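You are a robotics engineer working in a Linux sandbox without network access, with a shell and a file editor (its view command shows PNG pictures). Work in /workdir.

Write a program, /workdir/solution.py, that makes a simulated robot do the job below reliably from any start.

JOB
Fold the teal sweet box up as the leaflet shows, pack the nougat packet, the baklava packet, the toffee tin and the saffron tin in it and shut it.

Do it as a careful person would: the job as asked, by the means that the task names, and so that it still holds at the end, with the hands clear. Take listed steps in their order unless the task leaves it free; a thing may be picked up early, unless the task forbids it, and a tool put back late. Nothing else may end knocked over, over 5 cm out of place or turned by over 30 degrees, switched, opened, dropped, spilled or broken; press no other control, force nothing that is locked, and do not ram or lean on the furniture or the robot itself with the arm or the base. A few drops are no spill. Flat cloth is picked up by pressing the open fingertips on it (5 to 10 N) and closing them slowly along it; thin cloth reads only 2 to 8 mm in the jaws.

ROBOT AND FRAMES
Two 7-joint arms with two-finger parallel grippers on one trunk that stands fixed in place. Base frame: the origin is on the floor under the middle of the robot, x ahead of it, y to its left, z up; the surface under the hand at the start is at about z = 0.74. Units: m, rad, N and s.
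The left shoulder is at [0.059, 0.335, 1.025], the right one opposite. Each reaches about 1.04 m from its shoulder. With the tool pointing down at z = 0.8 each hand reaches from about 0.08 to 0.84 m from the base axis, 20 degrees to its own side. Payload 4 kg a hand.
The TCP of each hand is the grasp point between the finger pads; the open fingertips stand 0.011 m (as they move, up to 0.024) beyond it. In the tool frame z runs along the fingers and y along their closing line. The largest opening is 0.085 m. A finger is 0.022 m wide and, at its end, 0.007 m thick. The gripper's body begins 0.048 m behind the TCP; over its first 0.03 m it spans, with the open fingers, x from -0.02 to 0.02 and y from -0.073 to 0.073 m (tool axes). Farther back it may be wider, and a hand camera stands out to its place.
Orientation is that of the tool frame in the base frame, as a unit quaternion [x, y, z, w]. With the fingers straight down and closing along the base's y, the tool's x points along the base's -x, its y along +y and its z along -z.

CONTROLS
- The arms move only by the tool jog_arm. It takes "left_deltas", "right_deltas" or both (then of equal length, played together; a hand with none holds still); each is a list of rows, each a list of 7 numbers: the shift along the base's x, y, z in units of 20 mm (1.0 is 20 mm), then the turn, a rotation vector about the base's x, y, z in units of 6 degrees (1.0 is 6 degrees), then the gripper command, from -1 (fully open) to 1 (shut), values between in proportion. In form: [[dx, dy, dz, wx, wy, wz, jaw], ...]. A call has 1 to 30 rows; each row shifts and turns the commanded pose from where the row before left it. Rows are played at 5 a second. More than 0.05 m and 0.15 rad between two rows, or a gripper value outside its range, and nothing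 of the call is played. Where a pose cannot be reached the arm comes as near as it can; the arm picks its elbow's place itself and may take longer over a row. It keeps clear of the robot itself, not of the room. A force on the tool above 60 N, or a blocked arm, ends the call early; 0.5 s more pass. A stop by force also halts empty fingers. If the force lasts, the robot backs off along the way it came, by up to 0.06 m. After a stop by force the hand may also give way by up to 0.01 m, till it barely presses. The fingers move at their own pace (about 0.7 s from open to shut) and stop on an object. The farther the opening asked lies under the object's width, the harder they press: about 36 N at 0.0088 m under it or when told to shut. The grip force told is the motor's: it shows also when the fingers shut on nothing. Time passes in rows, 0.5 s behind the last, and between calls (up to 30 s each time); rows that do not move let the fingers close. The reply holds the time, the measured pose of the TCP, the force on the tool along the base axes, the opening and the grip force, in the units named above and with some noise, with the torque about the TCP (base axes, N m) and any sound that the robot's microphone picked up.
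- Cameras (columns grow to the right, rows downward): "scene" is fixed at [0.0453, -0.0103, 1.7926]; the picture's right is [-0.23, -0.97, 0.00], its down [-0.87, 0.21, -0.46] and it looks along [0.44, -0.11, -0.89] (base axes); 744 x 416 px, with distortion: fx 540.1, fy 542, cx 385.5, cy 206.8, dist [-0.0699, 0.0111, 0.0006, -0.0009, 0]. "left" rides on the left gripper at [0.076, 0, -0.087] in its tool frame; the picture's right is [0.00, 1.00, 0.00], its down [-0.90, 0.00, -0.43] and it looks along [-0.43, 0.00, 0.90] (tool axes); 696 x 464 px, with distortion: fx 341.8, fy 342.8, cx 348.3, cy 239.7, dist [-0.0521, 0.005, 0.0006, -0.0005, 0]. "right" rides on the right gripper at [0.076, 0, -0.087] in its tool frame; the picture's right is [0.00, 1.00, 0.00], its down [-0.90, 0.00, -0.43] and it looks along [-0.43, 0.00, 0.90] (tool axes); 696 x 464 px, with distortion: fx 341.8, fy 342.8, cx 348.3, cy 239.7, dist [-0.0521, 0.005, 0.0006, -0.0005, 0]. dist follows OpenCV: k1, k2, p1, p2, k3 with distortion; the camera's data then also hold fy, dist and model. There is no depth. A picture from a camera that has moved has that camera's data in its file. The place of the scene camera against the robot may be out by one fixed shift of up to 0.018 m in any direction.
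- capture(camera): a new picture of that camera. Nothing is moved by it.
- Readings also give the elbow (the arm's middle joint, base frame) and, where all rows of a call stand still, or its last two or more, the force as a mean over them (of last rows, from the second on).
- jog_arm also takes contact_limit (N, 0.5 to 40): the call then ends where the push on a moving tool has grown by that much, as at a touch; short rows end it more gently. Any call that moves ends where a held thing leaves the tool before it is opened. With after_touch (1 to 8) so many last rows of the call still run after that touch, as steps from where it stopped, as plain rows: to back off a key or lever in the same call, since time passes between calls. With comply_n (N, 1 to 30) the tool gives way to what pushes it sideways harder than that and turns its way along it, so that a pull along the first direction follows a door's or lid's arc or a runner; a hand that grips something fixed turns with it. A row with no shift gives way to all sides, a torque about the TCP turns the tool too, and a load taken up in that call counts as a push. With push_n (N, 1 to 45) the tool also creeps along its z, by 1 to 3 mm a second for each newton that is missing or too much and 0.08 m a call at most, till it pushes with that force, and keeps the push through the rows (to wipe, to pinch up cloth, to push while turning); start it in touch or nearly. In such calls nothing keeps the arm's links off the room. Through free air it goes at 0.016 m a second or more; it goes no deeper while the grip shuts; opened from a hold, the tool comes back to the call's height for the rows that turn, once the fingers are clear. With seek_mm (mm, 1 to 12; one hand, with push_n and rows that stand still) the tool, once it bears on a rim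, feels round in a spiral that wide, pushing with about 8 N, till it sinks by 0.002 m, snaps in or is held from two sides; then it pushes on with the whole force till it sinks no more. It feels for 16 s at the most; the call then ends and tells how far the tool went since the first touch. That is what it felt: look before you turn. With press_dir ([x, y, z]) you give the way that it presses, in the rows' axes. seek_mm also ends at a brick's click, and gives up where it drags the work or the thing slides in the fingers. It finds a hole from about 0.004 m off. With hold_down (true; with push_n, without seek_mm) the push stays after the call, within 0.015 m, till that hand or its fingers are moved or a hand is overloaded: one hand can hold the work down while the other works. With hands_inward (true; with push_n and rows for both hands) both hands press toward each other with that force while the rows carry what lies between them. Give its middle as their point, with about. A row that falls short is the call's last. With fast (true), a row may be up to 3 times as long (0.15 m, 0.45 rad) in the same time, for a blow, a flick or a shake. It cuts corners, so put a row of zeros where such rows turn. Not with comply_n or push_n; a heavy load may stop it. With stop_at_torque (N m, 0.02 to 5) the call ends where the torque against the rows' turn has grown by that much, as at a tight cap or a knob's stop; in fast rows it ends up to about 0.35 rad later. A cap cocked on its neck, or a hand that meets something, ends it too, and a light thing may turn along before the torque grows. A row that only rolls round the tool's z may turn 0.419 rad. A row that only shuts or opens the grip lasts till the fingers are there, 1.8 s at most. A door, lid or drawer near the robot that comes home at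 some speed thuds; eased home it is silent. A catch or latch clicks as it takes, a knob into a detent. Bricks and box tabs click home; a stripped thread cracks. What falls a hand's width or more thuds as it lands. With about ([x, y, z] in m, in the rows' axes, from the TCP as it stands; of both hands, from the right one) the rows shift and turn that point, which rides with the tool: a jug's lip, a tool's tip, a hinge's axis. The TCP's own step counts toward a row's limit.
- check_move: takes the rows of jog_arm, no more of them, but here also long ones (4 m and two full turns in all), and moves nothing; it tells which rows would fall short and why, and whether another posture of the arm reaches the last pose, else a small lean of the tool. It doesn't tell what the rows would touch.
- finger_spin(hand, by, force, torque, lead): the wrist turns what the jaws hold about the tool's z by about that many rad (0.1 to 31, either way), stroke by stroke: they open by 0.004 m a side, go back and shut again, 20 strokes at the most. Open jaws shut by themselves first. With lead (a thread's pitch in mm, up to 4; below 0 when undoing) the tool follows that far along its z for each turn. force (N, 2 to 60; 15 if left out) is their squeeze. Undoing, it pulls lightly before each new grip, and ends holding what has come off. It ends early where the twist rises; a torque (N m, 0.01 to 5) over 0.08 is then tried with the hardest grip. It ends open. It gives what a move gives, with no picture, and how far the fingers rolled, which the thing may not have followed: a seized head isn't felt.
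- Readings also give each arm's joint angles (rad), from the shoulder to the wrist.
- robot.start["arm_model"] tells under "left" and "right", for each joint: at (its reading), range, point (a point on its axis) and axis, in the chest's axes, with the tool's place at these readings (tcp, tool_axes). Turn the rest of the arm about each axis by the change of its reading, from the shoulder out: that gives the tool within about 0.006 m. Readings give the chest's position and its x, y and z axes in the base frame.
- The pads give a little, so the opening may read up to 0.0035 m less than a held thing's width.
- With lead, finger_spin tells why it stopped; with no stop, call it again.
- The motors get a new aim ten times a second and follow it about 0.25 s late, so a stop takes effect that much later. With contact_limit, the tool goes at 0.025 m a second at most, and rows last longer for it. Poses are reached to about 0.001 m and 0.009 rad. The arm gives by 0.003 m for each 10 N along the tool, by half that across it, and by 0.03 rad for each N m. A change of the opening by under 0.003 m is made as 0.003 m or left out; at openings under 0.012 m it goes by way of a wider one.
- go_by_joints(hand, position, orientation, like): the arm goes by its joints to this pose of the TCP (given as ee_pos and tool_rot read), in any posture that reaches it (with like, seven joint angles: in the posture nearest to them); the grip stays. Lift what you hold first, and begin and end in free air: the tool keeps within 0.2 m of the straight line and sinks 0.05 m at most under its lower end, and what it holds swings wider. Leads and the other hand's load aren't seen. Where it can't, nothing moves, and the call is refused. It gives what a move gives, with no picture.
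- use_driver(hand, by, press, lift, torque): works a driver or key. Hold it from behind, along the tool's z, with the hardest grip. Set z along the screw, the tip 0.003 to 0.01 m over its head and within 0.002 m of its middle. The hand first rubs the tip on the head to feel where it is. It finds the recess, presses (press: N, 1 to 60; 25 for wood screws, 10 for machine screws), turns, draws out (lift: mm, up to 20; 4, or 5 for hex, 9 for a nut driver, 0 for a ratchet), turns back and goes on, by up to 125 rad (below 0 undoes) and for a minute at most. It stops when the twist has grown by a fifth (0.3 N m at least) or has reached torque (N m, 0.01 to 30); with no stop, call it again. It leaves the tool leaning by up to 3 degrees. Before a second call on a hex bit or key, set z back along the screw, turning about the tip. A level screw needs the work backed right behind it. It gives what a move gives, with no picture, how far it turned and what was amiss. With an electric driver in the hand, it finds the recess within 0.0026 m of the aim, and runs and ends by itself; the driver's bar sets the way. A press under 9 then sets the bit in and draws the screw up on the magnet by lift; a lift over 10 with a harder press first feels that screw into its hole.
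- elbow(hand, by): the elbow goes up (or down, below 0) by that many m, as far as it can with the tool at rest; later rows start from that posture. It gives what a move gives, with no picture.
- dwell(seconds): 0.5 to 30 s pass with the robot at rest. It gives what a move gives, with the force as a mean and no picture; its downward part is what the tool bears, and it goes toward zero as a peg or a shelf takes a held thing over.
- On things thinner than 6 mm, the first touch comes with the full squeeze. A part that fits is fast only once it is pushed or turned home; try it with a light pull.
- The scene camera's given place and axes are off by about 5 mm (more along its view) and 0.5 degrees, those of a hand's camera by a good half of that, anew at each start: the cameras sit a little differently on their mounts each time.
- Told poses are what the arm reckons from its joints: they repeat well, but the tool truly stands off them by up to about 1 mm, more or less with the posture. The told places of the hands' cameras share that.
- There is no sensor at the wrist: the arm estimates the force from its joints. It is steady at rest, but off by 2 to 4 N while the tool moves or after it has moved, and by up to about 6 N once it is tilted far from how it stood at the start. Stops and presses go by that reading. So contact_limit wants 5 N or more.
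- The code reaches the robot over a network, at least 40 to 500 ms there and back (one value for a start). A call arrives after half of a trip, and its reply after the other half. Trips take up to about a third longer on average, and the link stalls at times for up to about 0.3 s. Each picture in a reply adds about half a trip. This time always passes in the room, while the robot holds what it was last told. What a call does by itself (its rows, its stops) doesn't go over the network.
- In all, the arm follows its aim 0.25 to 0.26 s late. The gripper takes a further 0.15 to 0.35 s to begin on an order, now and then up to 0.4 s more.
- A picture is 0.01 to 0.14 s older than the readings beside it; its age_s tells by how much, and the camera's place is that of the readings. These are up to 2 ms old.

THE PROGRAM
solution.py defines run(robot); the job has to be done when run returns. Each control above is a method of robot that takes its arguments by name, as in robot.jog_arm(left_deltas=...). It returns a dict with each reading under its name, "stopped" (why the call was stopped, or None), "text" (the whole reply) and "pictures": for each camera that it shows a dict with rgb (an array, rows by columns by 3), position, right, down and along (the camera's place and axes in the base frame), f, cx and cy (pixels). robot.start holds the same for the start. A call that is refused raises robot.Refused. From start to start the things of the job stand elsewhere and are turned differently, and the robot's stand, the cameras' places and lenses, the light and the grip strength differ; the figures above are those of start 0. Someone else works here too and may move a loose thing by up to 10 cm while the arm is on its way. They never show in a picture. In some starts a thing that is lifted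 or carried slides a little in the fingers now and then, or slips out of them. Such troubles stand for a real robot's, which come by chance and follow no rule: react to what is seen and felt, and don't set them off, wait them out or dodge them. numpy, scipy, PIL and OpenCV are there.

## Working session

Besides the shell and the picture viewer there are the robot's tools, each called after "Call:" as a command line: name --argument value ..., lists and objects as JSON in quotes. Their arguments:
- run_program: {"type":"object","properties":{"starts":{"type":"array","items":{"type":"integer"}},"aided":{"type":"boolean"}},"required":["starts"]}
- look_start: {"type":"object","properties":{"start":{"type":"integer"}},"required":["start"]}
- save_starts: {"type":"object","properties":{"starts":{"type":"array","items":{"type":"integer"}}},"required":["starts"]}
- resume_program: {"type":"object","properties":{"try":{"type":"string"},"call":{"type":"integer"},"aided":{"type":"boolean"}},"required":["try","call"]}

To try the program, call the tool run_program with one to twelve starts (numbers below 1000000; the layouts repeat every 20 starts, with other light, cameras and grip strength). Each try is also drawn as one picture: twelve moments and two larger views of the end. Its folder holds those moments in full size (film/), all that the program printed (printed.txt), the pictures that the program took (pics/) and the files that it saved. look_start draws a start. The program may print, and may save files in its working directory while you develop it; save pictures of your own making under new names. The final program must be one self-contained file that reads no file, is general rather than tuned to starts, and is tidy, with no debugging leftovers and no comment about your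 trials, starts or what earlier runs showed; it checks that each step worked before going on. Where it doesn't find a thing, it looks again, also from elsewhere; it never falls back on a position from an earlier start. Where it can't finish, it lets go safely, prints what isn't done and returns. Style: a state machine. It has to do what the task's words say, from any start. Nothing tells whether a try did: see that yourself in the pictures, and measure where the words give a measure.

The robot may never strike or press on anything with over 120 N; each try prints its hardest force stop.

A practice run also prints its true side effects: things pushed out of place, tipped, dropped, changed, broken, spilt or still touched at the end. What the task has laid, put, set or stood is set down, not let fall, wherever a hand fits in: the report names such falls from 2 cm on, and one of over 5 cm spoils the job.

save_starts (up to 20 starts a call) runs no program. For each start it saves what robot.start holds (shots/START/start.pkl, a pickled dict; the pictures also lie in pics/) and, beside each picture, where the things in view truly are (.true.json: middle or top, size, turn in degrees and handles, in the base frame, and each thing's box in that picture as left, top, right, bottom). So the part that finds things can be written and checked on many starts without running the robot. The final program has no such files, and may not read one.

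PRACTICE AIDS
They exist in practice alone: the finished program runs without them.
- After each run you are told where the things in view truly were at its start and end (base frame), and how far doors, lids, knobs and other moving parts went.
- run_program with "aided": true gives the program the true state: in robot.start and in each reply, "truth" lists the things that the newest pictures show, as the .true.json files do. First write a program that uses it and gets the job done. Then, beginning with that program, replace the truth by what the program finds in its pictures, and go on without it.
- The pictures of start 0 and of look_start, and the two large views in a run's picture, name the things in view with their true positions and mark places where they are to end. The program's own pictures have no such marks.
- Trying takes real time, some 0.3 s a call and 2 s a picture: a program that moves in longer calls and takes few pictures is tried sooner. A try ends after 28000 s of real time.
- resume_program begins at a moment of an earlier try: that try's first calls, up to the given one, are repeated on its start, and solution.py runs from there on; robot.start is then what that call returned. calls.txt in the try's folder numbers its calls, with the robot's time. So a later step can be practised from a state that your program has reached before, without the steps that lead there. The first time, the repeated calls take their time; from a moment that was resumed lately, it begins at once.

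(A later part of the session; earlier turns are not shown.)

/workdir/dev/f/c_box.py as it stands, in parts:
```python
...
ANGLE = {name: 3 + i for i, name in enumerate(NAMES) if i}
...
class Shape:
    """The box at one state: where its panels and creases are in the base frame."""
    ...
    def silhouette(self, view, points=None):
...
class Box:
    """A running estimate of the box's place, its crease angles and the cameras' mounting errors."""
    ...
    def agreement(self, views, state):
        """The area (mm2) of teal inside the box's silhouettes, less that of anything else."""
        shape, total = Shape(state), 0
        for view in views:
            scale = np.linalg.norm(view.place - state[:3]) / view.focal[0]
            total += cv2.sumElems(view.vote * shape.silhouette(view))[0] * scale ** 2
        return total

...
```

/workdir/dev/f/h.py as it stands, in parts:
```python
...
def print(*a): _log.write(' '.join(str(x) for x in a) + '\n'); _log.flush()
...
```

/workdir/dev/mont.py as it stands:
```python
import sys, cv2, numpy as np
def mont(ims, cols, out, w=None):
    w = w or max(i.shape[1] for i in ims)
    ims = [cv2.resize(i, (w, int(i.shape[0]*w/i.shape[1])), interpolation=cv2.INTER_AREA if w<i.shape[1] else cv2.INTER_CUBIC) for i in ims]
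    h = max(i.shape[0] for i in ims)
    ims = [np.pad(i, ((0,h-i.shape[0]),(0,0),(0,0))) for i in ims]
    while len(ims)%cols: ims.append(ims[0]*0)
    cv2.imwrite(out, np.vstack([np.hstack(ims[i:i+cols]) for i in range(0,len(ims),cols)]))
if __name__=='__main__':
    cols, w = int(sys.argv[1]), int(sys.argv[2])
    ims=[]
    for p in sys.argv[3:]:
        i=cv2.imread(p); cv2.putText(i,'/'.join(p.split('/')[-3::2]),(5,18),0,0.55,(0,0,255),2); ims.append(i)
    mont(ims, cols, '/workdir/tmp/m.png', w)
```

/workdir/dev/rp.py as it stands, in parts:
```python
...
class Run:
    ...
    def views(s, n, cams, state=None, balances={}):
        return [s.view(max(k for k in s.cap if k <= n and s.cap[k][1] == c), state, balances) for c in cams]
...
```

```bash
cd /workdir/dev; python3 sm.py 052
```

```text
## 052_start100
    lock 97 NOTE heard: click, click
    pack 188 HELD nou seen -0.8,-0.8,-2.0 f0.45 true -0.7,-0.2,3.0 t0
    pack 211 HELD bak seen 3.8,2.2,2.0 f0.42 true 1.2,1.3,1.0 t4
    pack 214 STOP stopped in row 2 (right hand): the force on the tool changed by as much as was asked; the commanded pose now l
    pack 233 HELD tof seen -0.8,0.0,-2.0 f0.47 true -0.3,-1.2,-1.5 t0
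    pack 236 STOP stopped in row 2 (left hand): the force on the tool changed by as much as was asked; the commanded pose now li
    pack 256 HELD saf seen 0.8,-0.8,2.0 f0.47 true -0.4,-0.7,2.5 t0
    press_home 284 The box is folded, packed and shut.
    END ns=88 Fs=89 Ffe=90 nfe=90 wt=90 iw=89 fw=89 nbe=89 Fbe=89 nw=87 Fw=88 fl=86 l=94 bw=88
## 052_start1001
    near_side LOOK 14 ok=True q[175, 185] cpu0.16 at 609,-50,747,-1 err -0.5,-1.2,3.6,0.1
    lock 95 NOTE heard: click, click
    pack 186 HELD nou seen -1.5,-0.8,-2.0 f0.29 true 0.5,-0.9,1.6 t10
    pack 209 HELD bak seen 0.0,0.0,2.0 f0.37 true -0.5,0.6,1.6 t0
    pack 212 STOP stopped in row 2 (right hand): the force on the tool changed by as much as was asked; the commanded pose now l
    pack 226 STOP stopped in row 2 (left hand): the held thing left the tool
    pack 227 Setback in packing the sweets: stopped in row 2 (left hand): the held thing left the tool
    pack 245 HELD tof seen 0.0,-2.2,-2.0 f0.44 true 0.0,0.2,2.1 t7
    pack 268 HELD saf seen -0.8,0.8,2.0 f0.45 true -1.0,1.7,2.1 t0
    press_home 296 The box is folded, packed and shut.
    END ns=89 Fs=88 Ffe=90 nfe=90 wt=90 iw=89 fw=89 nbe=89 Fbe=89 nw=88 Fw=88 fl=86 l=94 bw=87
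## 052_start1003
    lock 89 STOP stopped in row 3 (right hand): the force on the tool passed its limit at 68 N (the readings are from after the
    lock 90 Setback in locking the inner wall: stopped in row 3 (right hand): the force on the tool passed its limit at 68 N (the readings are from afte
    lock 115 STOP stopped in row 3 (right hand): the force on the tool passed its limit at 66 N (the readings are from after the
    lock 116 Setback in locking the inner wall: stopped in row 3 (right hand): the force on the tool passed its limit at 66 N (the readings are from afte
    lock 141 STOP stopped in row 3 (right hand): the force on the tool passed its limit at 70 N (the readings are from after the
    lock 142 Setback in locking the inner wall: stopped in row 3 (right hand): the force on the tool passed its limit at 70 N (the readings are from afte
    lock 167 STOP stopped in row 3 (right hand): the force on the tool passed its limit at 70 N (the readings are from after the
    lock 168 Setback in locking the inner wall: stopped in row 3 (right hand): the force on the tool passed its limit at 70 N (the readings are from afte
    lock 193 STOP stopped in row 3 (right hand): the force on the tool passed its limit at 70 N (the readings are from after the
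    lock 194 Setback in locking the inner wall: stopped in row 3 (right hand): the force on the tool passed its limit at 70 N (the readings are from afte
    lock 195 Not done: locking the inner wall, folding the back ears in, folding the near wing, folding the far wing, folding the lid's flap, lifting the
    END ns=65 Fs=62 Ffe=87 nfe=88 wt=6 iw=59 fw=53
## 052_start1013
    lock 95 NOTE heard: click, click
    back_ears LOOK 110 ok=True q[220, 271] cpu0.18 at 632,126,744,1 err 0.1,0.7,0.7,0.2 nbe:24/90
    back_ears 107 Setback in folding the back ears in: the near back ear didn't stay folded
    back_ears LOOK 114 ok=True q[296, 362] cpu0.10 at 632,125,744,1 err 0.6,0.1,0.7,0.0 nbe:24/90
    back_ears LOOK 118 ok=True q[227, 281] cpu0.13 at 632,126,744,1 err 0.2,0.6,0.7,0.1 nbe:25/90
    back_ears LOOK 124 ok=True q[218, 267] cpu0.19 at 632,126,744,1 err -0.4,0.7,0.7,0.3 nbe:23/94
    back_ears 121 Setback in folding the back ears in: the near back ear didn't stay folded
    back_ears LOOK 128 ok=True q[305, 364] cpu0.08 at 632,125,744,0 err 0.2,0.0,0.7,0.1 nbe:24/94
    back_ears LOOK 132 ok=True q[218, 281] cpu0.13 at 632,126,744,1 err -0.3,0.6,0.7,0.1 nbe:26/94
    back_ears LOOK 138 ok=True q[227, 267] cpu0.15 at 631,126,744,1 err -0.3,0.9,0.7,0.3 nbe:24/97
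    back_ears 135 Setback in folding the back ears in: the near back ear didn't stay folded
    back_ears LOOK 142 ok=True q[295, 357] cpu0.09 at 632,125,744,0 err 0.2,0.4,0.7,0.1 nbe:25/97
    back_ears LOOK 146 ok=True q[224, 281] cpu0.09 at 632,126,744,0 err -0.1,0.7,0.7,0.2 nbe:26/97
    back_ears LOOK 152 ok=True q[223, 268] cpu0.19 at 631,126,744,0 err -0.6,1.2,0.7,0.3 nbe:24/99
    back_ears 149 Setback in folding the back ears in: the near back ear didn't stay folded
    back_ears LOOK 156 ok=True q[285, 356] cpu0.13 at 632,125,744,0 err -0.1,0.5,0.7,0.1 nbe:24/99
    back_ears LOOK 160 ok=True q[215, 282] cpu0.13 at 631,126,744,0 err -0.4,0.9,0.7,0.2 nbe:24/99
    back_ears LOOK 166 ok=True q[222, 267] cpu0.19 at 631,126,744,0 err -0.2,0.9,0.7,0.2 nbe:24/100
    back_ears 163 Setback in folding the back ears in: the near back ear didn't stay folded
    back_ears LOOK 170 ok=True q[294, 365] cpu0.12 at 631,125,744,0 err 0.5,-0.1,0.7,0.0 nbe:25/100
    back_ears 167 Not done: folding the back ears in, folding the near wing, folding the far wing, folding the lid's flap, lifting the lid off the mat, raisin
    END ns=89 Fs=88 Ffe=90 nfe=91 wt=89 iw=90 fw=89 nbe=100
## 052_start1015
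    lock 90 STOP stopped in row 4 (left hand): the held thing left the tool
    lock 96 NOTE heard: click, click
    pack 187 HELD nou seen 0.8,1.5,0.0 f0.38 true 1.1,-0.6,3.1 t0
    pack 210 HELD bak seen 6.0,0.8,2.0 f0.40 true 1.2,0.1,1.1 t5
    pack 230 HELD tof seen 0.0,-0.8,-2.0 f0.45 true 0.5,-2.6,-1.4 t1
    pack 233 STOP stopped in row 2 (left hand): the force on the tool changed by as much as was asked; the commanded pose now li
    pack 253 HELD saf seen 3.0,2.2,-2.0 f0.47 true 1.4,3.7,2.6 t0
    press_home 281 The box is folded, packed and shut.
    END ns=88 Fs=88 Ffe=90 nfe=91 wt=90 iw=90 fw=89 nbe=89 Fbe=89 nw=87 Fw=88 fl=86 l=94 bw=88
## 052_start1026
    lock 96 NOTE heard: click, click
    pack 189 HELD nou seen 1.5,0.0,-2.0 f0.35 true 1.6,-1.8,-1.7 t0
    pack 192 STOP stopped in row 2 (left hand): the force on the tool changed by as much as was asked; the commanded pose now li
    pack 212 HELD bak seen 0.8,-2.2,-2.0 f0.38 true -0.4,-0.1,2.3 t0
    pack 232 HELD tof seen 0.8,-0.8,-2.0 f0.47 true 1.0,-0.4,3.8 t2
    pack 255 HELD saf seen 0.8,-1.5,0.0 f0.42 true -1.1,-0.1,2.8 t1
    press_home 283 The box is folded, packed and shut.
    END ns=90 Fs=88 Ffe=90 nfe=90 wt=90 iw=89 fw=89 nbe=90 Fbe=89 nw=87 Fw=88 fl=86 l=94 bw=88
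## 052_start1038
    lock 96 NOTE heard: click, click
    pack 187 HELD nou seen -0.8,0.0,-2.0 f0.38 true 1.3,-1.6,1.0 t5
    pack 210 HELD bak seen 1.5,-3.0,-2.0 f0.38 true 0.9,-0.4,2.0 t0
    pack 230 HELD tof seen 1.5,-1.5,0.0 f0.49 true 1.1,-1.7,2.5 t0
    pack 253 HELD saf seen 0.8,-4.5,-2.0 f0.41 true 0.3,-2.3,-1.5 t0
    pack 256 STOP stopped in row 2 (right hand): the force on the tool changed by as much as was asked; the commanded pose now l
    press_home 281 The box is folded, packed and shut.
    END ns=90 Fs=89 Ffe=90 nfe=90 wt=91 iw=88 fw=90 nbe=90 Fbe=89 nw=87 Fw=88 fl=86 l=94 bw=88
## 052_start104
    lock 95 NOTE heard: click, click
    pack 186 HELD nou seen -1.5,0.8,-2.0 f0.40 true 0.1,0.3,0.9 t4
    pack 209 HELD bak seen 1.5,0.8,2.0 f0.38 true 0.2,1.2,0.9 t3
    pack 229 HELD tof seen 0.8,-0.8,-2.0 f0.48 true 0.8,-0.5,1.4 t5
    pack 252 HELD saf seen -0.8,-2.2,-2.0 f0.42 true -0.1,0.4,2.4 t0
    press_home 280 The box is folded, packed and shut.
    END ns=88 Fs=88 Ffe=90 nfe=90 wt=91 iw=88 fw=89 nbe=89 Fbe=90 nw=87 Fw=88 fl=86 bw=88 l=94
## 052_start105
    far_side LOOK 34 ok=True q[141, 242, 141, 242] cpu0.96 at 656,128,744,-3 err 5.7,-2.3,0.5,-1.4 ns:53/61 Fs:67/59
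    lock 96 NOTE heard: click, click
    pack 185 STOP stopped in row 5 (left hand): the held thing left the tool
    pack 186 Setback in packing the sweets: stopped in row 5 (left hand): the held thing left the tool
    pack 204 HELD nou seen 0.8,-1.5,0.0 f0.38 true -0.3,-1.1,1.9 t0
    pack 222 Setback in packing the sweets: the fingers didn't get the baklava packet
    pack 237 STOP stopped in row 2 (right hand): the held thing left the tool
    pack 238 Setback in packing the sweets: stopped in row 2 (right hand): the held thing left the tool
    pack 259 HELD bak seen 3.0,-2.2,2.0 f0.37 true 0.7,-3.2,-1.1 t3
    pack 279 HELD tof seen 1.5,0.8,2.0 f0.47 true 0.1,1.2,2.4 t0
    pack 302 HELD saf seen 0.8,-2.2,0.0 f0.34 true -0.1,-3.3,5.4 t15
    press_home 330 The box is folded, packed and shut.
    END ns=88 Fs=88 Ffe=90 nfe=90 wt=90 iw=90 fw=90 nbe=89 Fbe=89 nw=88 Fw=88 fl=86 l=94 bw=87
## 052_start1050
    lock 98 NOTE heard: click, click
    pack 189 HELD nou seen 1.5,0.0,-2.0 f0.43 true 0.8,-0.9,-1.6 t0
    pack 192 STOP stopped in row 2 (left hand): the force on the tool changed by as much as was asked; the commanded pose now li
    pack 212 HELD bak seen 0.8,0.8,-2.0 f0.42 true 0.0,1.3,-1.6 t0
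    pack 232 HELD tof seen 1.5,-2.2,-2.0 f0.47 true 0.6,-0.7,2.9 t7
    pack 255 HELD saf seen 0.0,0.0,-2.0 f0.48 true -1.4,0.0,-4.1 t0
    press_home 283 The box is folded, packed and shut.
    END ns=90 Fs=89 Ffe=90 nfe=90 wt=90 iw=90 fw=89 nbe=89 Fbe=89 nw=88 Fw=88 fl=86 l=94 bw=88
## 052_start107
    front_ears LOOK 45 ok=True q[208, 223] cpu0.11 at 653,42,744,0 err -1.7,-2.4,0.3,0.1 nfe:67/88
    inner_wall LOOK 49 ok=True q[237, 258] cpu0.08 at 654,42,744,0 err -1.1,-2.5,0.3,0.1 nfe:66/88
    inner_wall LOOK 53 ok=True q[200, 217] cpu0.13 at 654,42,744,0 err -0.9,-2.5,0.3,0.1 nfe:66/88
    inner_wall LOOK 61 ok=True q[207, 249] cpu0.17 at 654,42,744,0 err -1.0,-2.5,0.3,0.1 wt:34/57 iw:33/6 nfe:67/88
    front_wall LOOK 68 ok=True q[183, 221] cpu0.10 at 654,42,744,0 err -1.0,-1.8,0.3,0.1 fw:35/33 wt:32/50 iw:30/3 nfe:67/88
    lock 95 NOTE heard: click, click
    pack 186 HELD nou seen 1.5,0.8,-2.0 f0.40 true -0.1,1.9,1.1 t5
    pack 209 HELD bak seen -1.5,0.0,-2.0 f0.42 true -1.0,1.7,2.1 t0
    pack 212 STOP stopped in row 2 (right hand): the force on the tool changed by as much as was asked; the commanded pose now l
    pack 229 HELD tof seen 1.5,-1.5,0.0 f0.46 true 0.4,0.2,3.6 t0
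    pack 252 HELD saf seen 0.8,0.0,0.0 f0.45 true -0.4,1.6,3.6 t1
    pack 255 STOP stopped in row 2 (right hand): the force on the tool changed by as much as was asked; the commanded pose now l
    press_home 280 The box is folded, packed and shut.
    END ns=89 Fs=90 Ffe=89 nfe=90 wt=91 iw=87 fw=90 nbe=89 Fbe=89 nw=88 Fw=88 fl=86 l=94 bw=87
## 052_start109
    near_side LOOK 14 ok=True q[165, 177] cpu0.11 at 493,193,747,3 err -0.2,-1.1,3.5,0.0
    lock 97 NOTE heard: click, click
    pack 188 HELD nou seen -1.5,0.0,0.0 f0.37 true -1.1,0.9,1.6 t0
    pack 211 HELD bak seen 5.2,0.0,0.0 f0.36 true -0.6,1.4,1.6 t0
    pack 231 HELD tof seen 0.0,-2.2,0.0 f0.46 true -0.9,-1.0,2.1 t0
    pack 254 HELD saf seen 0.8,-4.5,2.0 f0.42 true -0.8,-4.6,-1.9 t0
    pack 257 STOP stopped in row 2 (right hand): the force on the tool changed by as much as was asked; the commanded pose now l
    press_home 282 The box is folded, packed and shut.
    END ns=89 Fs=90 Ffe=90 nfe=90 wt=93 iw=88 fw=89 nbe=89 Fbe=90 nw=88 Fw=88 fl=86 bw=88 l=94
```

```bash
cd /workdir/runs/052_start1003; sed -n '/== inner_wall/,/Setback in lock/p' log.txt | cut -c1-200 | head -70; echo; grep -n "" log.txt | sed -n '/== roll_over call 9/,+32p' | cut -c1-200; ls pics | head -80 | tr '\n' ' '
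```

```text
== inner_wall call 45 t79
 46 t84 travel l 0,200,132 d0,0,2 F-1,-1,1 
  LOOK 49 ok=True q[201, 227] cpu0.13 at 461,32,744,0 err 0.2,-1.3,0.4,0.1 
  FIND 49 nou False e-316,-150,35 f0.42 m0.06 e-10,-15,-1 f0.33 m0.06 true 67,370,8 y55.0 t3
  FIND 49 bak False e-142,670,-31 f0.42 m0.06 true -103,-435,10 y-55.0 t0
  FIND 49 tof True *e-1,0,0 f0.57 m0.82 true -32,236,9 y12.0 t0
  FIND 49 saf False true 99,-439,9 y102.0 t0
 50 t90 travel l 30,206,30 d0,1,-1 F0,-3,0 r 29,8,27 d-1,0,0 F0,-1,2 
  LOOK 53 ok=True q[136, 147] cpu0.07 at 462,32,744,0 err 0.7,-1.5,0.4,-0.1 
 54 t93 land l 31,205,0 d1,0,3 F0,-1,7 r 29,7,6 d6,4,19 F0,1,32 
 55 t97 stroke l 30,177,43 d1,6,3 F-1,8,8 r 29,7,6 d6,3,18 F1,0,31 wt=17 iw=42
 56 t99 inner_wal l 30,205,7 d0,-1,0 F-2,0,2 r 29,7,6 d6,4,19 F0,1,33 wt=4 iw=21
 57 t102 inner_wal l 30,126,26 d0,2,2 F0,4,3 fw=6 wt=18 iw=120
 58 t104 inner_wal l 30,177,80 d0,-1,0 F0,0,0 fw=1 wt=7 iw=60
  LOOK 61 ok=True q[206, 245] cpu0.19 at 462,32,744,0 err 0.6,-0.6,0.4,-0.1 wt:32/7 iw:35/60
== front_wall call 61 t104
 62 t109 travel l 29,172,67 d0,-1,0 F1,2,2 g44.0/0 r 30,7,16 d0,-1,0 F-2,0,3 
 63 t110 front_wal l 29,148,19 d0,0,0 F-1,0,0 g44.0/0 r 27,7,6 d5,3,19 F-1,-3,33 
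 64 t113 front_wal l 29,153,19 d-1,4,0 F-3,5,1 g2.9/26 fw=3 iw=55
 65 t117 front_wal l 29,135,97 d0,0,1 F0,-2,0 g26.0/0 fw=32 wt=5 iw=52
  LOOK 68 ok=True q[138, 176] cpu0.11 at 462,32,744,0 err 1.0,-1.1,0.4,-0.1 fw:34/32 wt:32/5 iw:35/52
== roll_over call 68 t117
 69 t121 travel l 35,180,76 d0,0,1 F0,0,2 r -119,-42,83 d0,0,0 F1,1,1 g57.6/0 
  LOOK 74 ok=True q[274, 312] cpu0.14 at 462,32,744,0 err 0.7,-0.7,0.4,0.0 wt:28/5 iw:32/52
 75 t127 roll_over l 35,165,31 d0,-1,-1 F-2,1,1 
 76 t128 pinch r -108,-17,18 d0,1,0 F2,-2,1 g57.6/0 
 77 t131 pinch r -95,-19,19 d4,3,6 F0,0,12 g3.3/8 ns=88
 78 t133 roll_over l 36,89,62 d1,1,0 F0,4,4 fw=84 wt=7 iw=57 Fs=49 Ffe=104
 79 t135 roll_over l 37,57,64 d2,4,5 F-1,7,9 fw=92 wt=14 iw=62 nfe=125 Fs=56 Ffe=122
 80 t138 release r -97,-35,83 d0,0,0 F0,-1,1 g22.0/0 iw=64 Ffe=124
 81 t140 pinch r 108,-53,18 d0,0,0 F1,0,3 g57.6/0 Ffe=126
 82 t142 pinch r 97,-54,19 d0,1,1 F1,1,4 g3.3/26 wt=11 iw=74 ns=76 nfe=104 Fs=90 Ffe=103
 83 t144 roll_over l 36,51,54 d1,2,14 F-7,7,28 wt=15 iw=78 ns=80 nfe=108 Ffe=151
 84 t146 release r 96,-69,84 d0,1,1 F1,-1,1 g22.0/0 iw=82 ns=83
  LOOK 87 ok=True q[290, 438] cpu0.17 at 462,29,744,0 err 0.1,-0.8,0.4,0.7 fw:90/92 wt:70/16 iw:40/82 ns:84/83 nfe:90/108 Fs:90/90 Ffe:90/151
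== lock call 87 t146
 88 t151 lock l 36,52,52 d2,-1,12 F-3,4,23 r -55,48,49 d-1,1,11 F-3,-6,23 wt=17
 89 t153 lock l 54,67,43 d0,-4,5 F-3,-4,9 g56.3/3 iw=85 Fs=94 Ffe=153
   STOP stopped in row 3 (right hand): the force on the tool passed its limit at 68 N (the readings are from after the
 90 t155 lock l 55,67,44 d0,0,0 F-2,4,7 g48.0/15 r -55,49,49 d0,0,0 F-3,-5,9 wt=10 iw=91
Setback in locking the inner wall: stopped in row 3 (right hand): the force on the tool passed its limit at 68 N (the readings are from after the stop); the commanded pose is now the measured one

74:== roll_over call 94 t158
75: 95 t163 travel l 35,178,71 d0,-2,-4 F0,-1,2 r -118,-41,82 d1,1,-2 F-2,0,2 g57.6/0 
76:  LOOK 100 ok=True q[253, 312] cpu0.13 at 464,28,744,-1 err 1.2,-0.6,0.4,-0.1 wt:32/6 iw:31/59
77: 101 t168 roll_over l 35,166,32 d0,0,0 F-1,0,1 
78: 102 t170 pinch r -108,-18,19 d0,0,0 F-1,1,2 g57.6/0 
79: 103 t172 pinch r -97,-20,20 d1,1,7 F0,1,14 g3.3/14 ns=90
80: 104 t175 roll_over l 35,88,63 d0,0,1 F-2,3,2 fw=83 Ffe=94
81: 105 t177 roll_over l 38,59,65 d3,6,6 F-1,10,11 fw=92 wt=14 nfe=123 Fs=65 Ffe=115
82: 106 t179 release r -96,-35,84 d0,0,1 F0,0,1 g22.0/0 wt=12 iw=63 nfe=116 Ffe=117
83: 107 t182 pinch r 109,-54,18 d1,-1,-1 F1,1,1 g56.8/0 iw=65 nfe=114
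84: 108 t184 pinch r 96,-54,20 d0,1,2 F-1,0,5 g3.3/26 wt=10 iw=73 ns=76 nfe=102 Fs=89 Ffe=95
85: 109 t186 roll_over l 37,51,54 d2,2,14 F-7,6,25 wt=14 iw=79 ns=80 nfe=106 Ffe=145
86: 110 t189 release r 97,-70,83 d1,0,0 F-2,0,1 g22.0/0 wt=16 iw=84 ns=82 Ffe=141
87:  LOOK 113 ok=True q[301, 445] cpu0.14 at 464,23,744,-1 err -0.5,-0.3,0.4,0.2 fw:91/92 wt:60/16 iw:37/84 ns:83/83 nfe:90/105 Fs:90/89 Ffe:87/141
88:== lock call 113 t189
89: 114 t193 lock l 39,55,52 d3,1,12 F-3,2,20 r -55,48,48 d-1,1,10 F-6,-4,23 Fs=91
90: 115 t196 lock l 54,69,42 d0,-2,4 F-2,-2,6 g54.8/2 iw=87 nfe=104 Fs=93 Ffe=143
91:   STOP stopped in row 3 (right hand): the force on the tool passed its limit at 66 N (the readings are from after the
92: 116 t198 lock l 56,68,43 d0,0,0 F-6,6,12 g46.0/9 r -55,49,47 d0,0,0 F-2,-4,8 wt=14 iw=89
93:Setback in locking the inner wall: stopped in row 3 (right hand): the force on the tool passed its limit at 66 N (the readings are from after the stop); the commanded pose is now the measured one
94: 117 t201 back_off l 73,69,126 d0,-3,-6 F-1,-2,1 g64.0/0 r -70,19,128 d1,1,-2 F0,-1,1 fw=53 wt=6 iw=59 ns=65 nfe=88 Fs=62 Ffe=87
95:  LOOK 120 ok=True q[208, 229] cpu0.15 at 465,21,744,-2 err 0.0,-0.5,0.4,0.5 fw:50/53 wt:34/6 iw:34/59 ns:65/65 nfe:87/88 Fs:61/62 Ffe:86/87
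96:== roll_over call 120 t201
97: 121 t206 travel l 35,177,69 d0,-3,-6 F-1,0,1 r -118,-42,83 d1,0,-1 F0,0,2 g57.6/0 
98:  LOOK 126 ok=True q[248, 308] cpu0.13 at 465,20,744,-2 err 0.0,-0.6,0.4,0.2 wt:30/6 iw:33/59
99: 127 t211 roll_over l 35,166,32 d0,0,0 F-1,0,0 
100: 128 t213 pinch r -107,-18,18 d1,1,0 F-2,-2,1 g57.6/0 
101: 129 t215 pinch r -96,-19,20 d2,2,7 F-2,0,15 g2.9/14 ns=90
102: 130 t218 roll_over l 35,88,63 d0,0,1 F-2,1,2 fw=84 Ffe=95
103: 131 t219 roll_over l 37,58,65 d2,5,6 F-1,8,9 fw=92 wt=14 nfe=122 Fs=65 Ffe=116
104: 132 t222 release r -96,-35,83 d0,0,0 F1,1,0 g22.0/0 iw=63
105: 133 t224 pinch r 108,-53,18 d0,0,0 F0,0,1 g56.8/0 iw=65 ns=88 nfe=116 Ffe=118
106: 134 t227 pinch r 96,-54,20 d-1,1,2 F0,-2,6 g3.3/26 wt=10 iw=72 ns=76 nfe=103 Fs=89 Ffe=99
000_left.json 000_left.png 000_right.json 000_right.png 000_scene.json 000_scene.png 002_scene.json 002_scene.png 003_left.json 003_left.png 004_right.json 004_right.png 010_scene.json 010_scene.png 011_left.json 011_left.png 012_right.json 012_right.png 014_scene.json 014_scene.png 015_left.json 015_left.png 016_right.json 016_right.png 018_scene.json 018_scene.png 019_left.json 019_left.png 020_right.json 020_right.png 024_scene.json 024_scene.png 025_left.json 025_left.png 026_right.json 026_right.png 029_scene.json 029_scene.png 030_left.json 030_left.png 031_right.json 031_right.png 036_scene.json 036_scene.png 037_left.json 037_left.png 038_right.json 038_right.png 043_scene.json 043_scene.png 044_left.json 044_left.png 045_right.json 045_right.png 051_scene.json 051_scene.png 052_left.json 052_left.png 053_right.json 053_right.png 055_scene.json 055_scene.png 056_left.json 056_left.png 057_right.json 057_right.png 060_scene.json 060_scene.png 061_left.json 061_left.png 062_right.json 062_right.png 070_scene.json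 070_scene.png 071_left.json 071_left.png 072_right.json 072_right.png 079_scene.json 079_scene.png 
```

```bash
cd /workdir/runs/052_start1013; sed -n '/== back_ears/,+24p' log.txt | cut -c1-200 | head -40;  ls pics | grep png | tr '\n' ' '
```

```text
== back_ears call 98 t160
 99 t162 back_ears r -130,-140,110 d0,0,0 F3,0,-1 
 100 t164 back_ears r -129,-141,110 d1,-1,0 F2,-1,-2 
 101 t168 travel l -1,42,29 d-1,0,1 F-1,-2,0 r -120,-129,75 d0,-1,0 F1,-1,0 
  LOOK 104 ok=True q[231, 282] cpu0.14 at 633,125,744,1 err -0.4,0.6,0.7,0.2 
 105 t171 back_ears l -1,42,6 d8,-2,19 F2,-1,27 r -121,-128,24 d-1,0,0 F0,-1,0 
 106 t173 back_ears r -79,-52,25 d4,-3,1 F7,-3,-3 nbe=172
 107 t175 back_ears r -64,-116,76 d-1,0,1 F0,-1,-1 nbe=90
  LOOK 110 ok=True q[220, 271] cpu0.18 at 632,126,744,1 err 0.1,0.7,0.7,0.2 nbe:24/90
Setback in folding the back ears in: the near back ear didn't stay folded
 111 t179 back_off l -16,76,88 d0,1,0 F-1,-2,0 r -64,-132,165 d-1,0,1 F1,-1,-2 
  LOOK 114 ok=True q[296, 362] cpu0.10 at 632,125,744,1 err 0.6,0.1,0.7,0.0 nbe:24/90
== back_ears call 114 t179
 115 t182 travel l -1,42,27 d-1,0,0 F1,-2,2 r -121,-128,75 d-1,0,0 F2,-1,1 
  LOOK 118 ok=True q[227, 281] cpu0.13 at 632,126,744,1 err 0.2,0.6,0.7,0.1 nbe:25/90
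 119 t184 back_ears l -2,43,6 d8,-2,19 F0,-2,30 r -121,-128,25 d-1,0,1 F1,-3,0 
 120 t187 back_ears r -79,-52,24 d4,-3,0 F7,-4,-3 nbe=172
 121 t189 back_ears r -63,-116,76 d0,0,1 F0,-2,-2 nbe=94
  LOOK 124 ok=True q[218, 267] cpu0.19 at 632,126,744,1 err -0.4,0.7,0.7,0.3 nbe:23/94
Setback in folding the back ears in: the near back ear didn't stay folded
 125 t192 back_off l -15,77,88 d1,0,0 F0,-2,0 r -63,-132,165 d0,-1,1 F1,0,-2 
  LOOK 128 ok=True q[305, 364] cpu0.08 at 632,125,744,0 err 0.2,0.0,0.7,0.1 nbe:24/94
== back_ears call 128 t192
 129 t195 travel l 0,42,28 d0,0,0 F-1,-2,1 r -121,-128,76 d0,0,1 F-1,-1,-1 
  LOOK 132 ok=True q[218, 281] cpu0.13 at 632,126,744,1 err -0.3,0.6,0.7,0.1 nbe:26/94
== back_ears call 142 t206
 143 t210 travel l 0,42,29 d0,0,1 F0,-2,1 r -121,-128,75 d0,0,0 F-1,-1,-2 
  LOOK 146 ok=True q[224, 281] cpu0.09 at 632,126,744,0 err -0.1,0.7,0.7,0.2 nbe:26/97
 147 t213 back_ears l -1,42,6 d8,-2,19 F0,-3,28 r -121,-127,23 d0,1,-1 F0,0,0 
 148 t215 back_ears r -79,-52,24 d4,-3,0 F9,-3,-2 nbe=172
 149 t217 back_ears r -63,-116,75 d0,0,0 F0,0,-2 nbe=99
  LOOK 152 ok=True q[223, 268] cpu0.19 at 631,126,744,0 err -0.6,1.2,0.7,0.3 nbe:24/99
Setback in folding the back ears in: the near back ear didn't stay folded
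 153 t220 back_off l -15,76,89 d0,0,0 F0,-1,0 r -62,-132,163 d0,0,0 F1,-1,-1 
  LOOK 156 ok=True q[285, 356] cpu0.13 at 632,125,744,0 err -0.1,0.5,0.7,0.1 nbe:24/99
== back_ears call 156 t220
 157 t224 travel l 0,42,27 d0,0,-1 F-1,-3,1 r -120,-129,74 d0,-1,-1 F1,1,-1 
  LOOK 160 ok=True q[215, 282] cpu0.13 at 631,126,744,0 err -0.4,0.9,0.7,0.2 nbe:24/99
 161 t226 back_ears l -1,42,6 d8,-2,19 F3,-5,26 r -121,-128,24 d0,0,0 F0,-1,-2 
 162 t229 back_ears r -79,-52,25 d4,-3,1 F6,-6,-2 nbe=172
000_left.png 000_right.png 000_scene.png 002_scene.png 003_left.png 004_right.png 010_scene.png 011_left.png 012_right.png 014_scene.png 015_left.png 016_right.png 018_scene.png 019_left.png 020_right.png 024_scene.png 025_left.png 026_right.png 028_scene.png 029_left.png 030_right.png 036_scene.png 037_left.png 038_right.png 043_scene.png 044_left.png 045_right.png 050_scene.png 051_left.png 052_right.png 054_scene.png 055_left.png 056_right.png 059_scene.png 060_left.png 061_right.png 069_scene.png 070_left.png 071_right.png 077_scene.png 078_left.png 079_right.png 084_scene.png 085_left.png 086_right.png 099_scene.png 100_left.png 101_right.png 119_scene.png 120_left.png 121_right.png 125_scene.png 126_left.png 127_right.png 129_scene.png 130_left.png 131_right.png 133_scene.png 134_left.png 135_right.png 139_scene.png 140_left.png 141_right.png 143_scene.png 144_left.png 145_right.png 147_scene.png 148_left.png 149_right.png 153_scene.png 154_left.png 155_right.png 157_scene.png 158_left.png 159_right.png 161_scene.png 162_left.png 163_right.png 167_scene.png 168_left.png 169_right.png 171_scene.png 172_left.png 173_right.png 175_scene.png 176_left.png 177_right.png 181_scene.png 182_left.png 183_right.png 185_scene.png 186_left.png 187_right.png 
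```

```bash
cd /workdir/dev; python3 mont.py 3 620 ../runs/052_start1013/pics/{125_scene,126_left,127_right,129_scene,130_left,131_right}.png; cp /workdir/tmp/m.png /workdir/tmp/m1.png; ls ../runs/052_start1003/pics/*.png | sed 's/.*\///' | tr '\n' ' ' | cut -c600-1200; cat rp.py
```

```text
g 088_right.png 101_scene.png 102_left.png 103_right.png 109_scene.png 110_left.png 111_right.png 115_scene.png 116_left.png 117_right.png 130_scene.png 131_left.png 132_right.png 138_scene.png 139_left.png 140_right.png 144_scene.png 145_left.png 146_right.png 159_scene.png 160_left.png 161_right.png 166_scene.png 167_left.png 168_right.png 172_scene.png 173_left.png 174_right.png 186_scene.png 187_left.png 188_right.png 193_scene.png 194_left.png 195_right.png 199_scene.png 200_left.png 201_right.png 213_scene.png 214_left.png 215_right.png 220_scene.png 221_left.png 222_right.png 
"""Replay of a run's looks: rp.load(dir) -> (captures by harness call number, events)."""
import pickle, json, glob, os, numpy as np, cv2, time, sys
for f in ('a_base','c_box','d_sweets'): exec(open(f'/workdir/dev/f/{f}.py').read())
from mont import mont
np.set_printoptions(suppress=True, linewidth=200, precision=1)
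class Run:
    def __init__(s, d):
        s.d = d = '/workdir/runs/' + d; s.ev = []; s.cap = {}
        pics = sorted(p for p in glob.glob(d + '/pics/*.png') if not os.path.basename(p).startswith('000'))
        if not glob.glob(d + '/pics/000*') and pics: pics = [p for p in pics if os.path.basename(p)[:3] != os.path.basename(pics[0])[:3]]
        with open(d + '/looks.pkl', 'rb') as f:
            while True:
                try: e = pickle.load(f)
                except EOFError: break
                if e[0] == 'capture':
                    p = pics[len(s.cap)]; assert e[2] in p; s.cap[e[1]] = (p, e[2], e[3])
                elif e[1]: s.ev.append(e)
    def img(s, n): return cv2.imread(s.cap[n][0])
    def view(s, n, state=None, balances={}):
        p, cam, r = s.cap[n]; pic = json.load(open(p[:-4] + '.json')); pic['rgb'] = cv2.imread(p)[..., ::-1]
        v = View(cam, pic, limbs(r, cam)); v.readings = r
        if state is not None: v.mount(state[MOUNT[cam]])
        v.balance = balances.get(cam, v.balance); return v
    def views(s, n, cams, state=None, balances={}):
        return [s.view(max(k for k in s.cap if k <= n and s.cap[k][1] == c), state, balances) for c in cams]
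if __name__ == '__main__':
    ims = []; R_ = {}
    for a in sys.argv[3:]:
        d, ns = a.split(':'); r = Run(d)
        ims += [r.img(int(n)) for n in ns.split(',')]
    mont(ims, int(sys.argv[1]), '/workdir/tmp/m.png', int(sys.argv[2]))
```

View /workdir/tmp/m1.png

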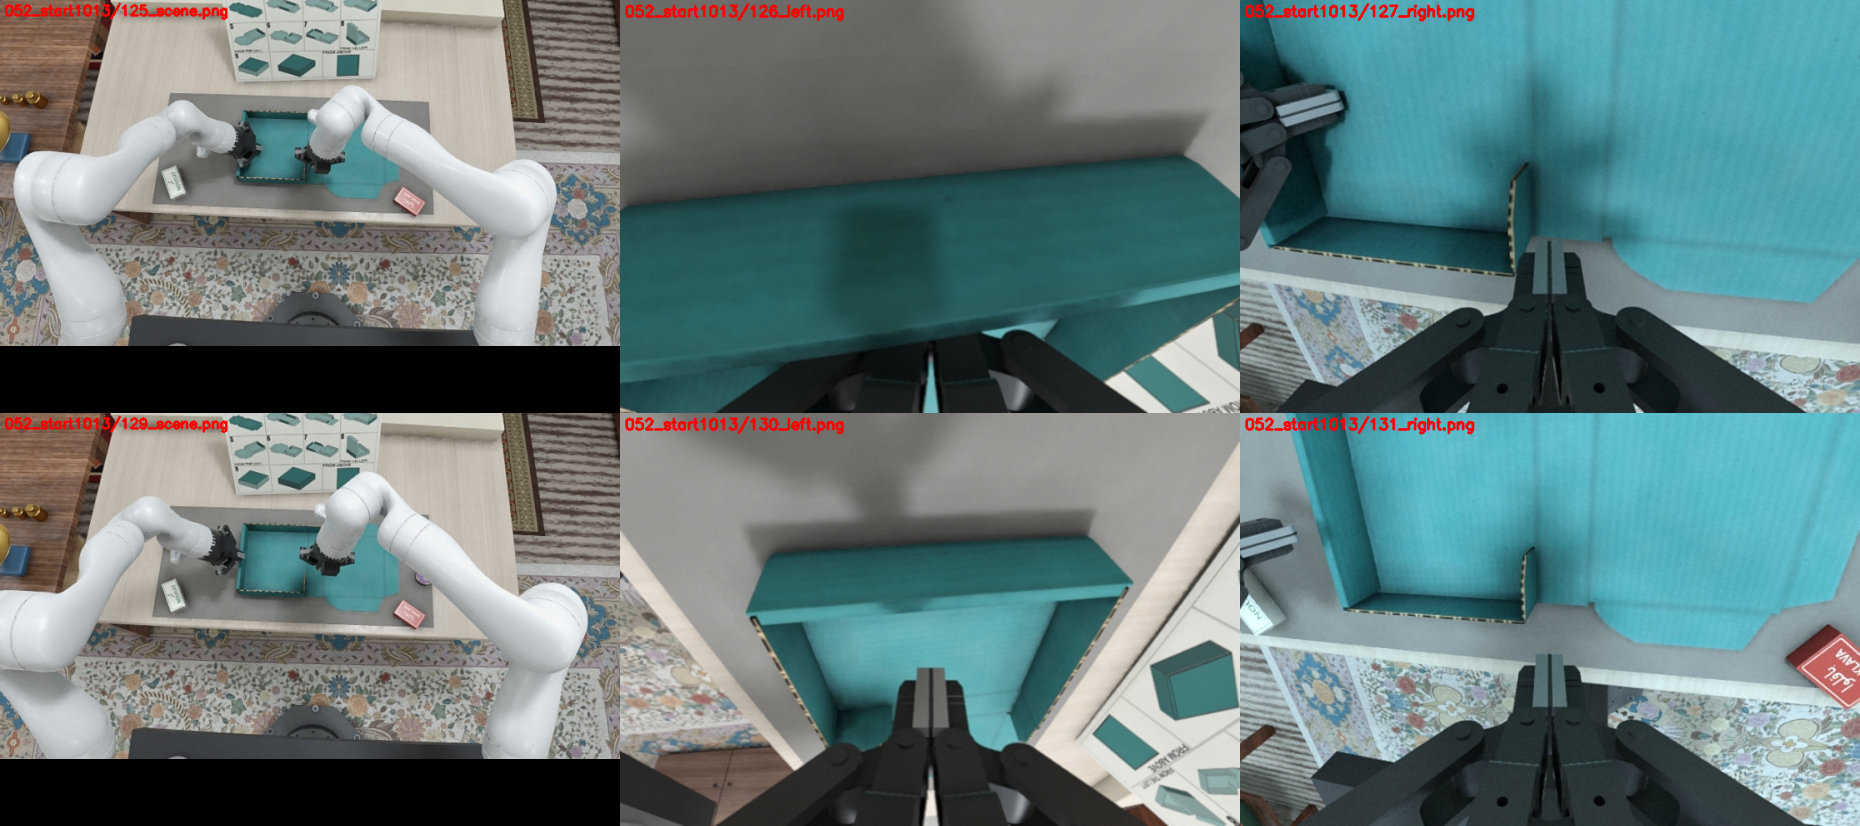

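```bash
cd /workdir/dev; ls ../runs | sed 's/_.*//' | sort | uniq -c | tail -22 | tr '\n' ' '; cat > q7.py <<'E'
from rp import *
r=Run('052_start1013')
for e in r.ev:
    if e[0]=='follow' and e[1] in (110,114):
        _,n,cams,state,cov,firm,exp,tf,tr=e
        b=Box(); b.state=state.copy(); b.covariance=cov.copy(); b.firm=firm
        vs=r.views(n,cams,state)
        ims=[]
        for a in (0,22,45,67,90,108):
            s=state.copy(); s[ANGLE['near back ear']]=a
            print(n,a,[round(b.agreement([v],s)) for v in vs], round(b.agreement(vs,s)))
        for v in vs:
            s=state.copy(); s[ANGLE['near back ear']]=22; s1=Shape(s).silhouette(v)
            s[ANGLE['near back ear']]=90; s2=Shape(s).silhouette(v)
            im=np.dstack([(v.vote+1)*100]*3).astype(np.uint8); im[(s1>s2)]=im[(s1>s2)]//2+np.array([0,0,127],np.uint8); im[(s2>s1)]=im[(s2>s1)]//2+np.array([0,127,0],np.uint8)
            cv2.imwrite(f'/workdir/tmp/v{n}{v.name}.png',im)
E
python3 q7.py; python3 mont.py 3 620 ../tmp/v110{scene,left,right}.png ../tmp/v114{scene,left,right}.png
```

```text
      4 027       1 028       1 029       1 030       6 031       3 032       6 033       2 034       6 035       8 036      12 037       1 038       1 039       1 040       1 041       1 042       1 043       1 044       6 045      12 046       1 047      12 052 110 0 [57325, 37533, 90815] 185672
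110 22 [57371, 37533, 90754] 185658
110 45 [57371, 37533, 90459] 185363
110 67 [57371, 37533, 90383] 185287
110 90 [57377, 37533, 90418] 185327
110 108 [57377, 37533, 90415] 185325
114 0 [74927, 37402, 120327] 232656
114 22 [74991, 37405, 121073] 233469
114 45 [74991, 37405, 121310] 233706
114 67 [74991, 37405, 121328] 233724
114 90 [74991, 37405, 121330] 233726
114 108 [74991, 37405, 121326] 233722
```

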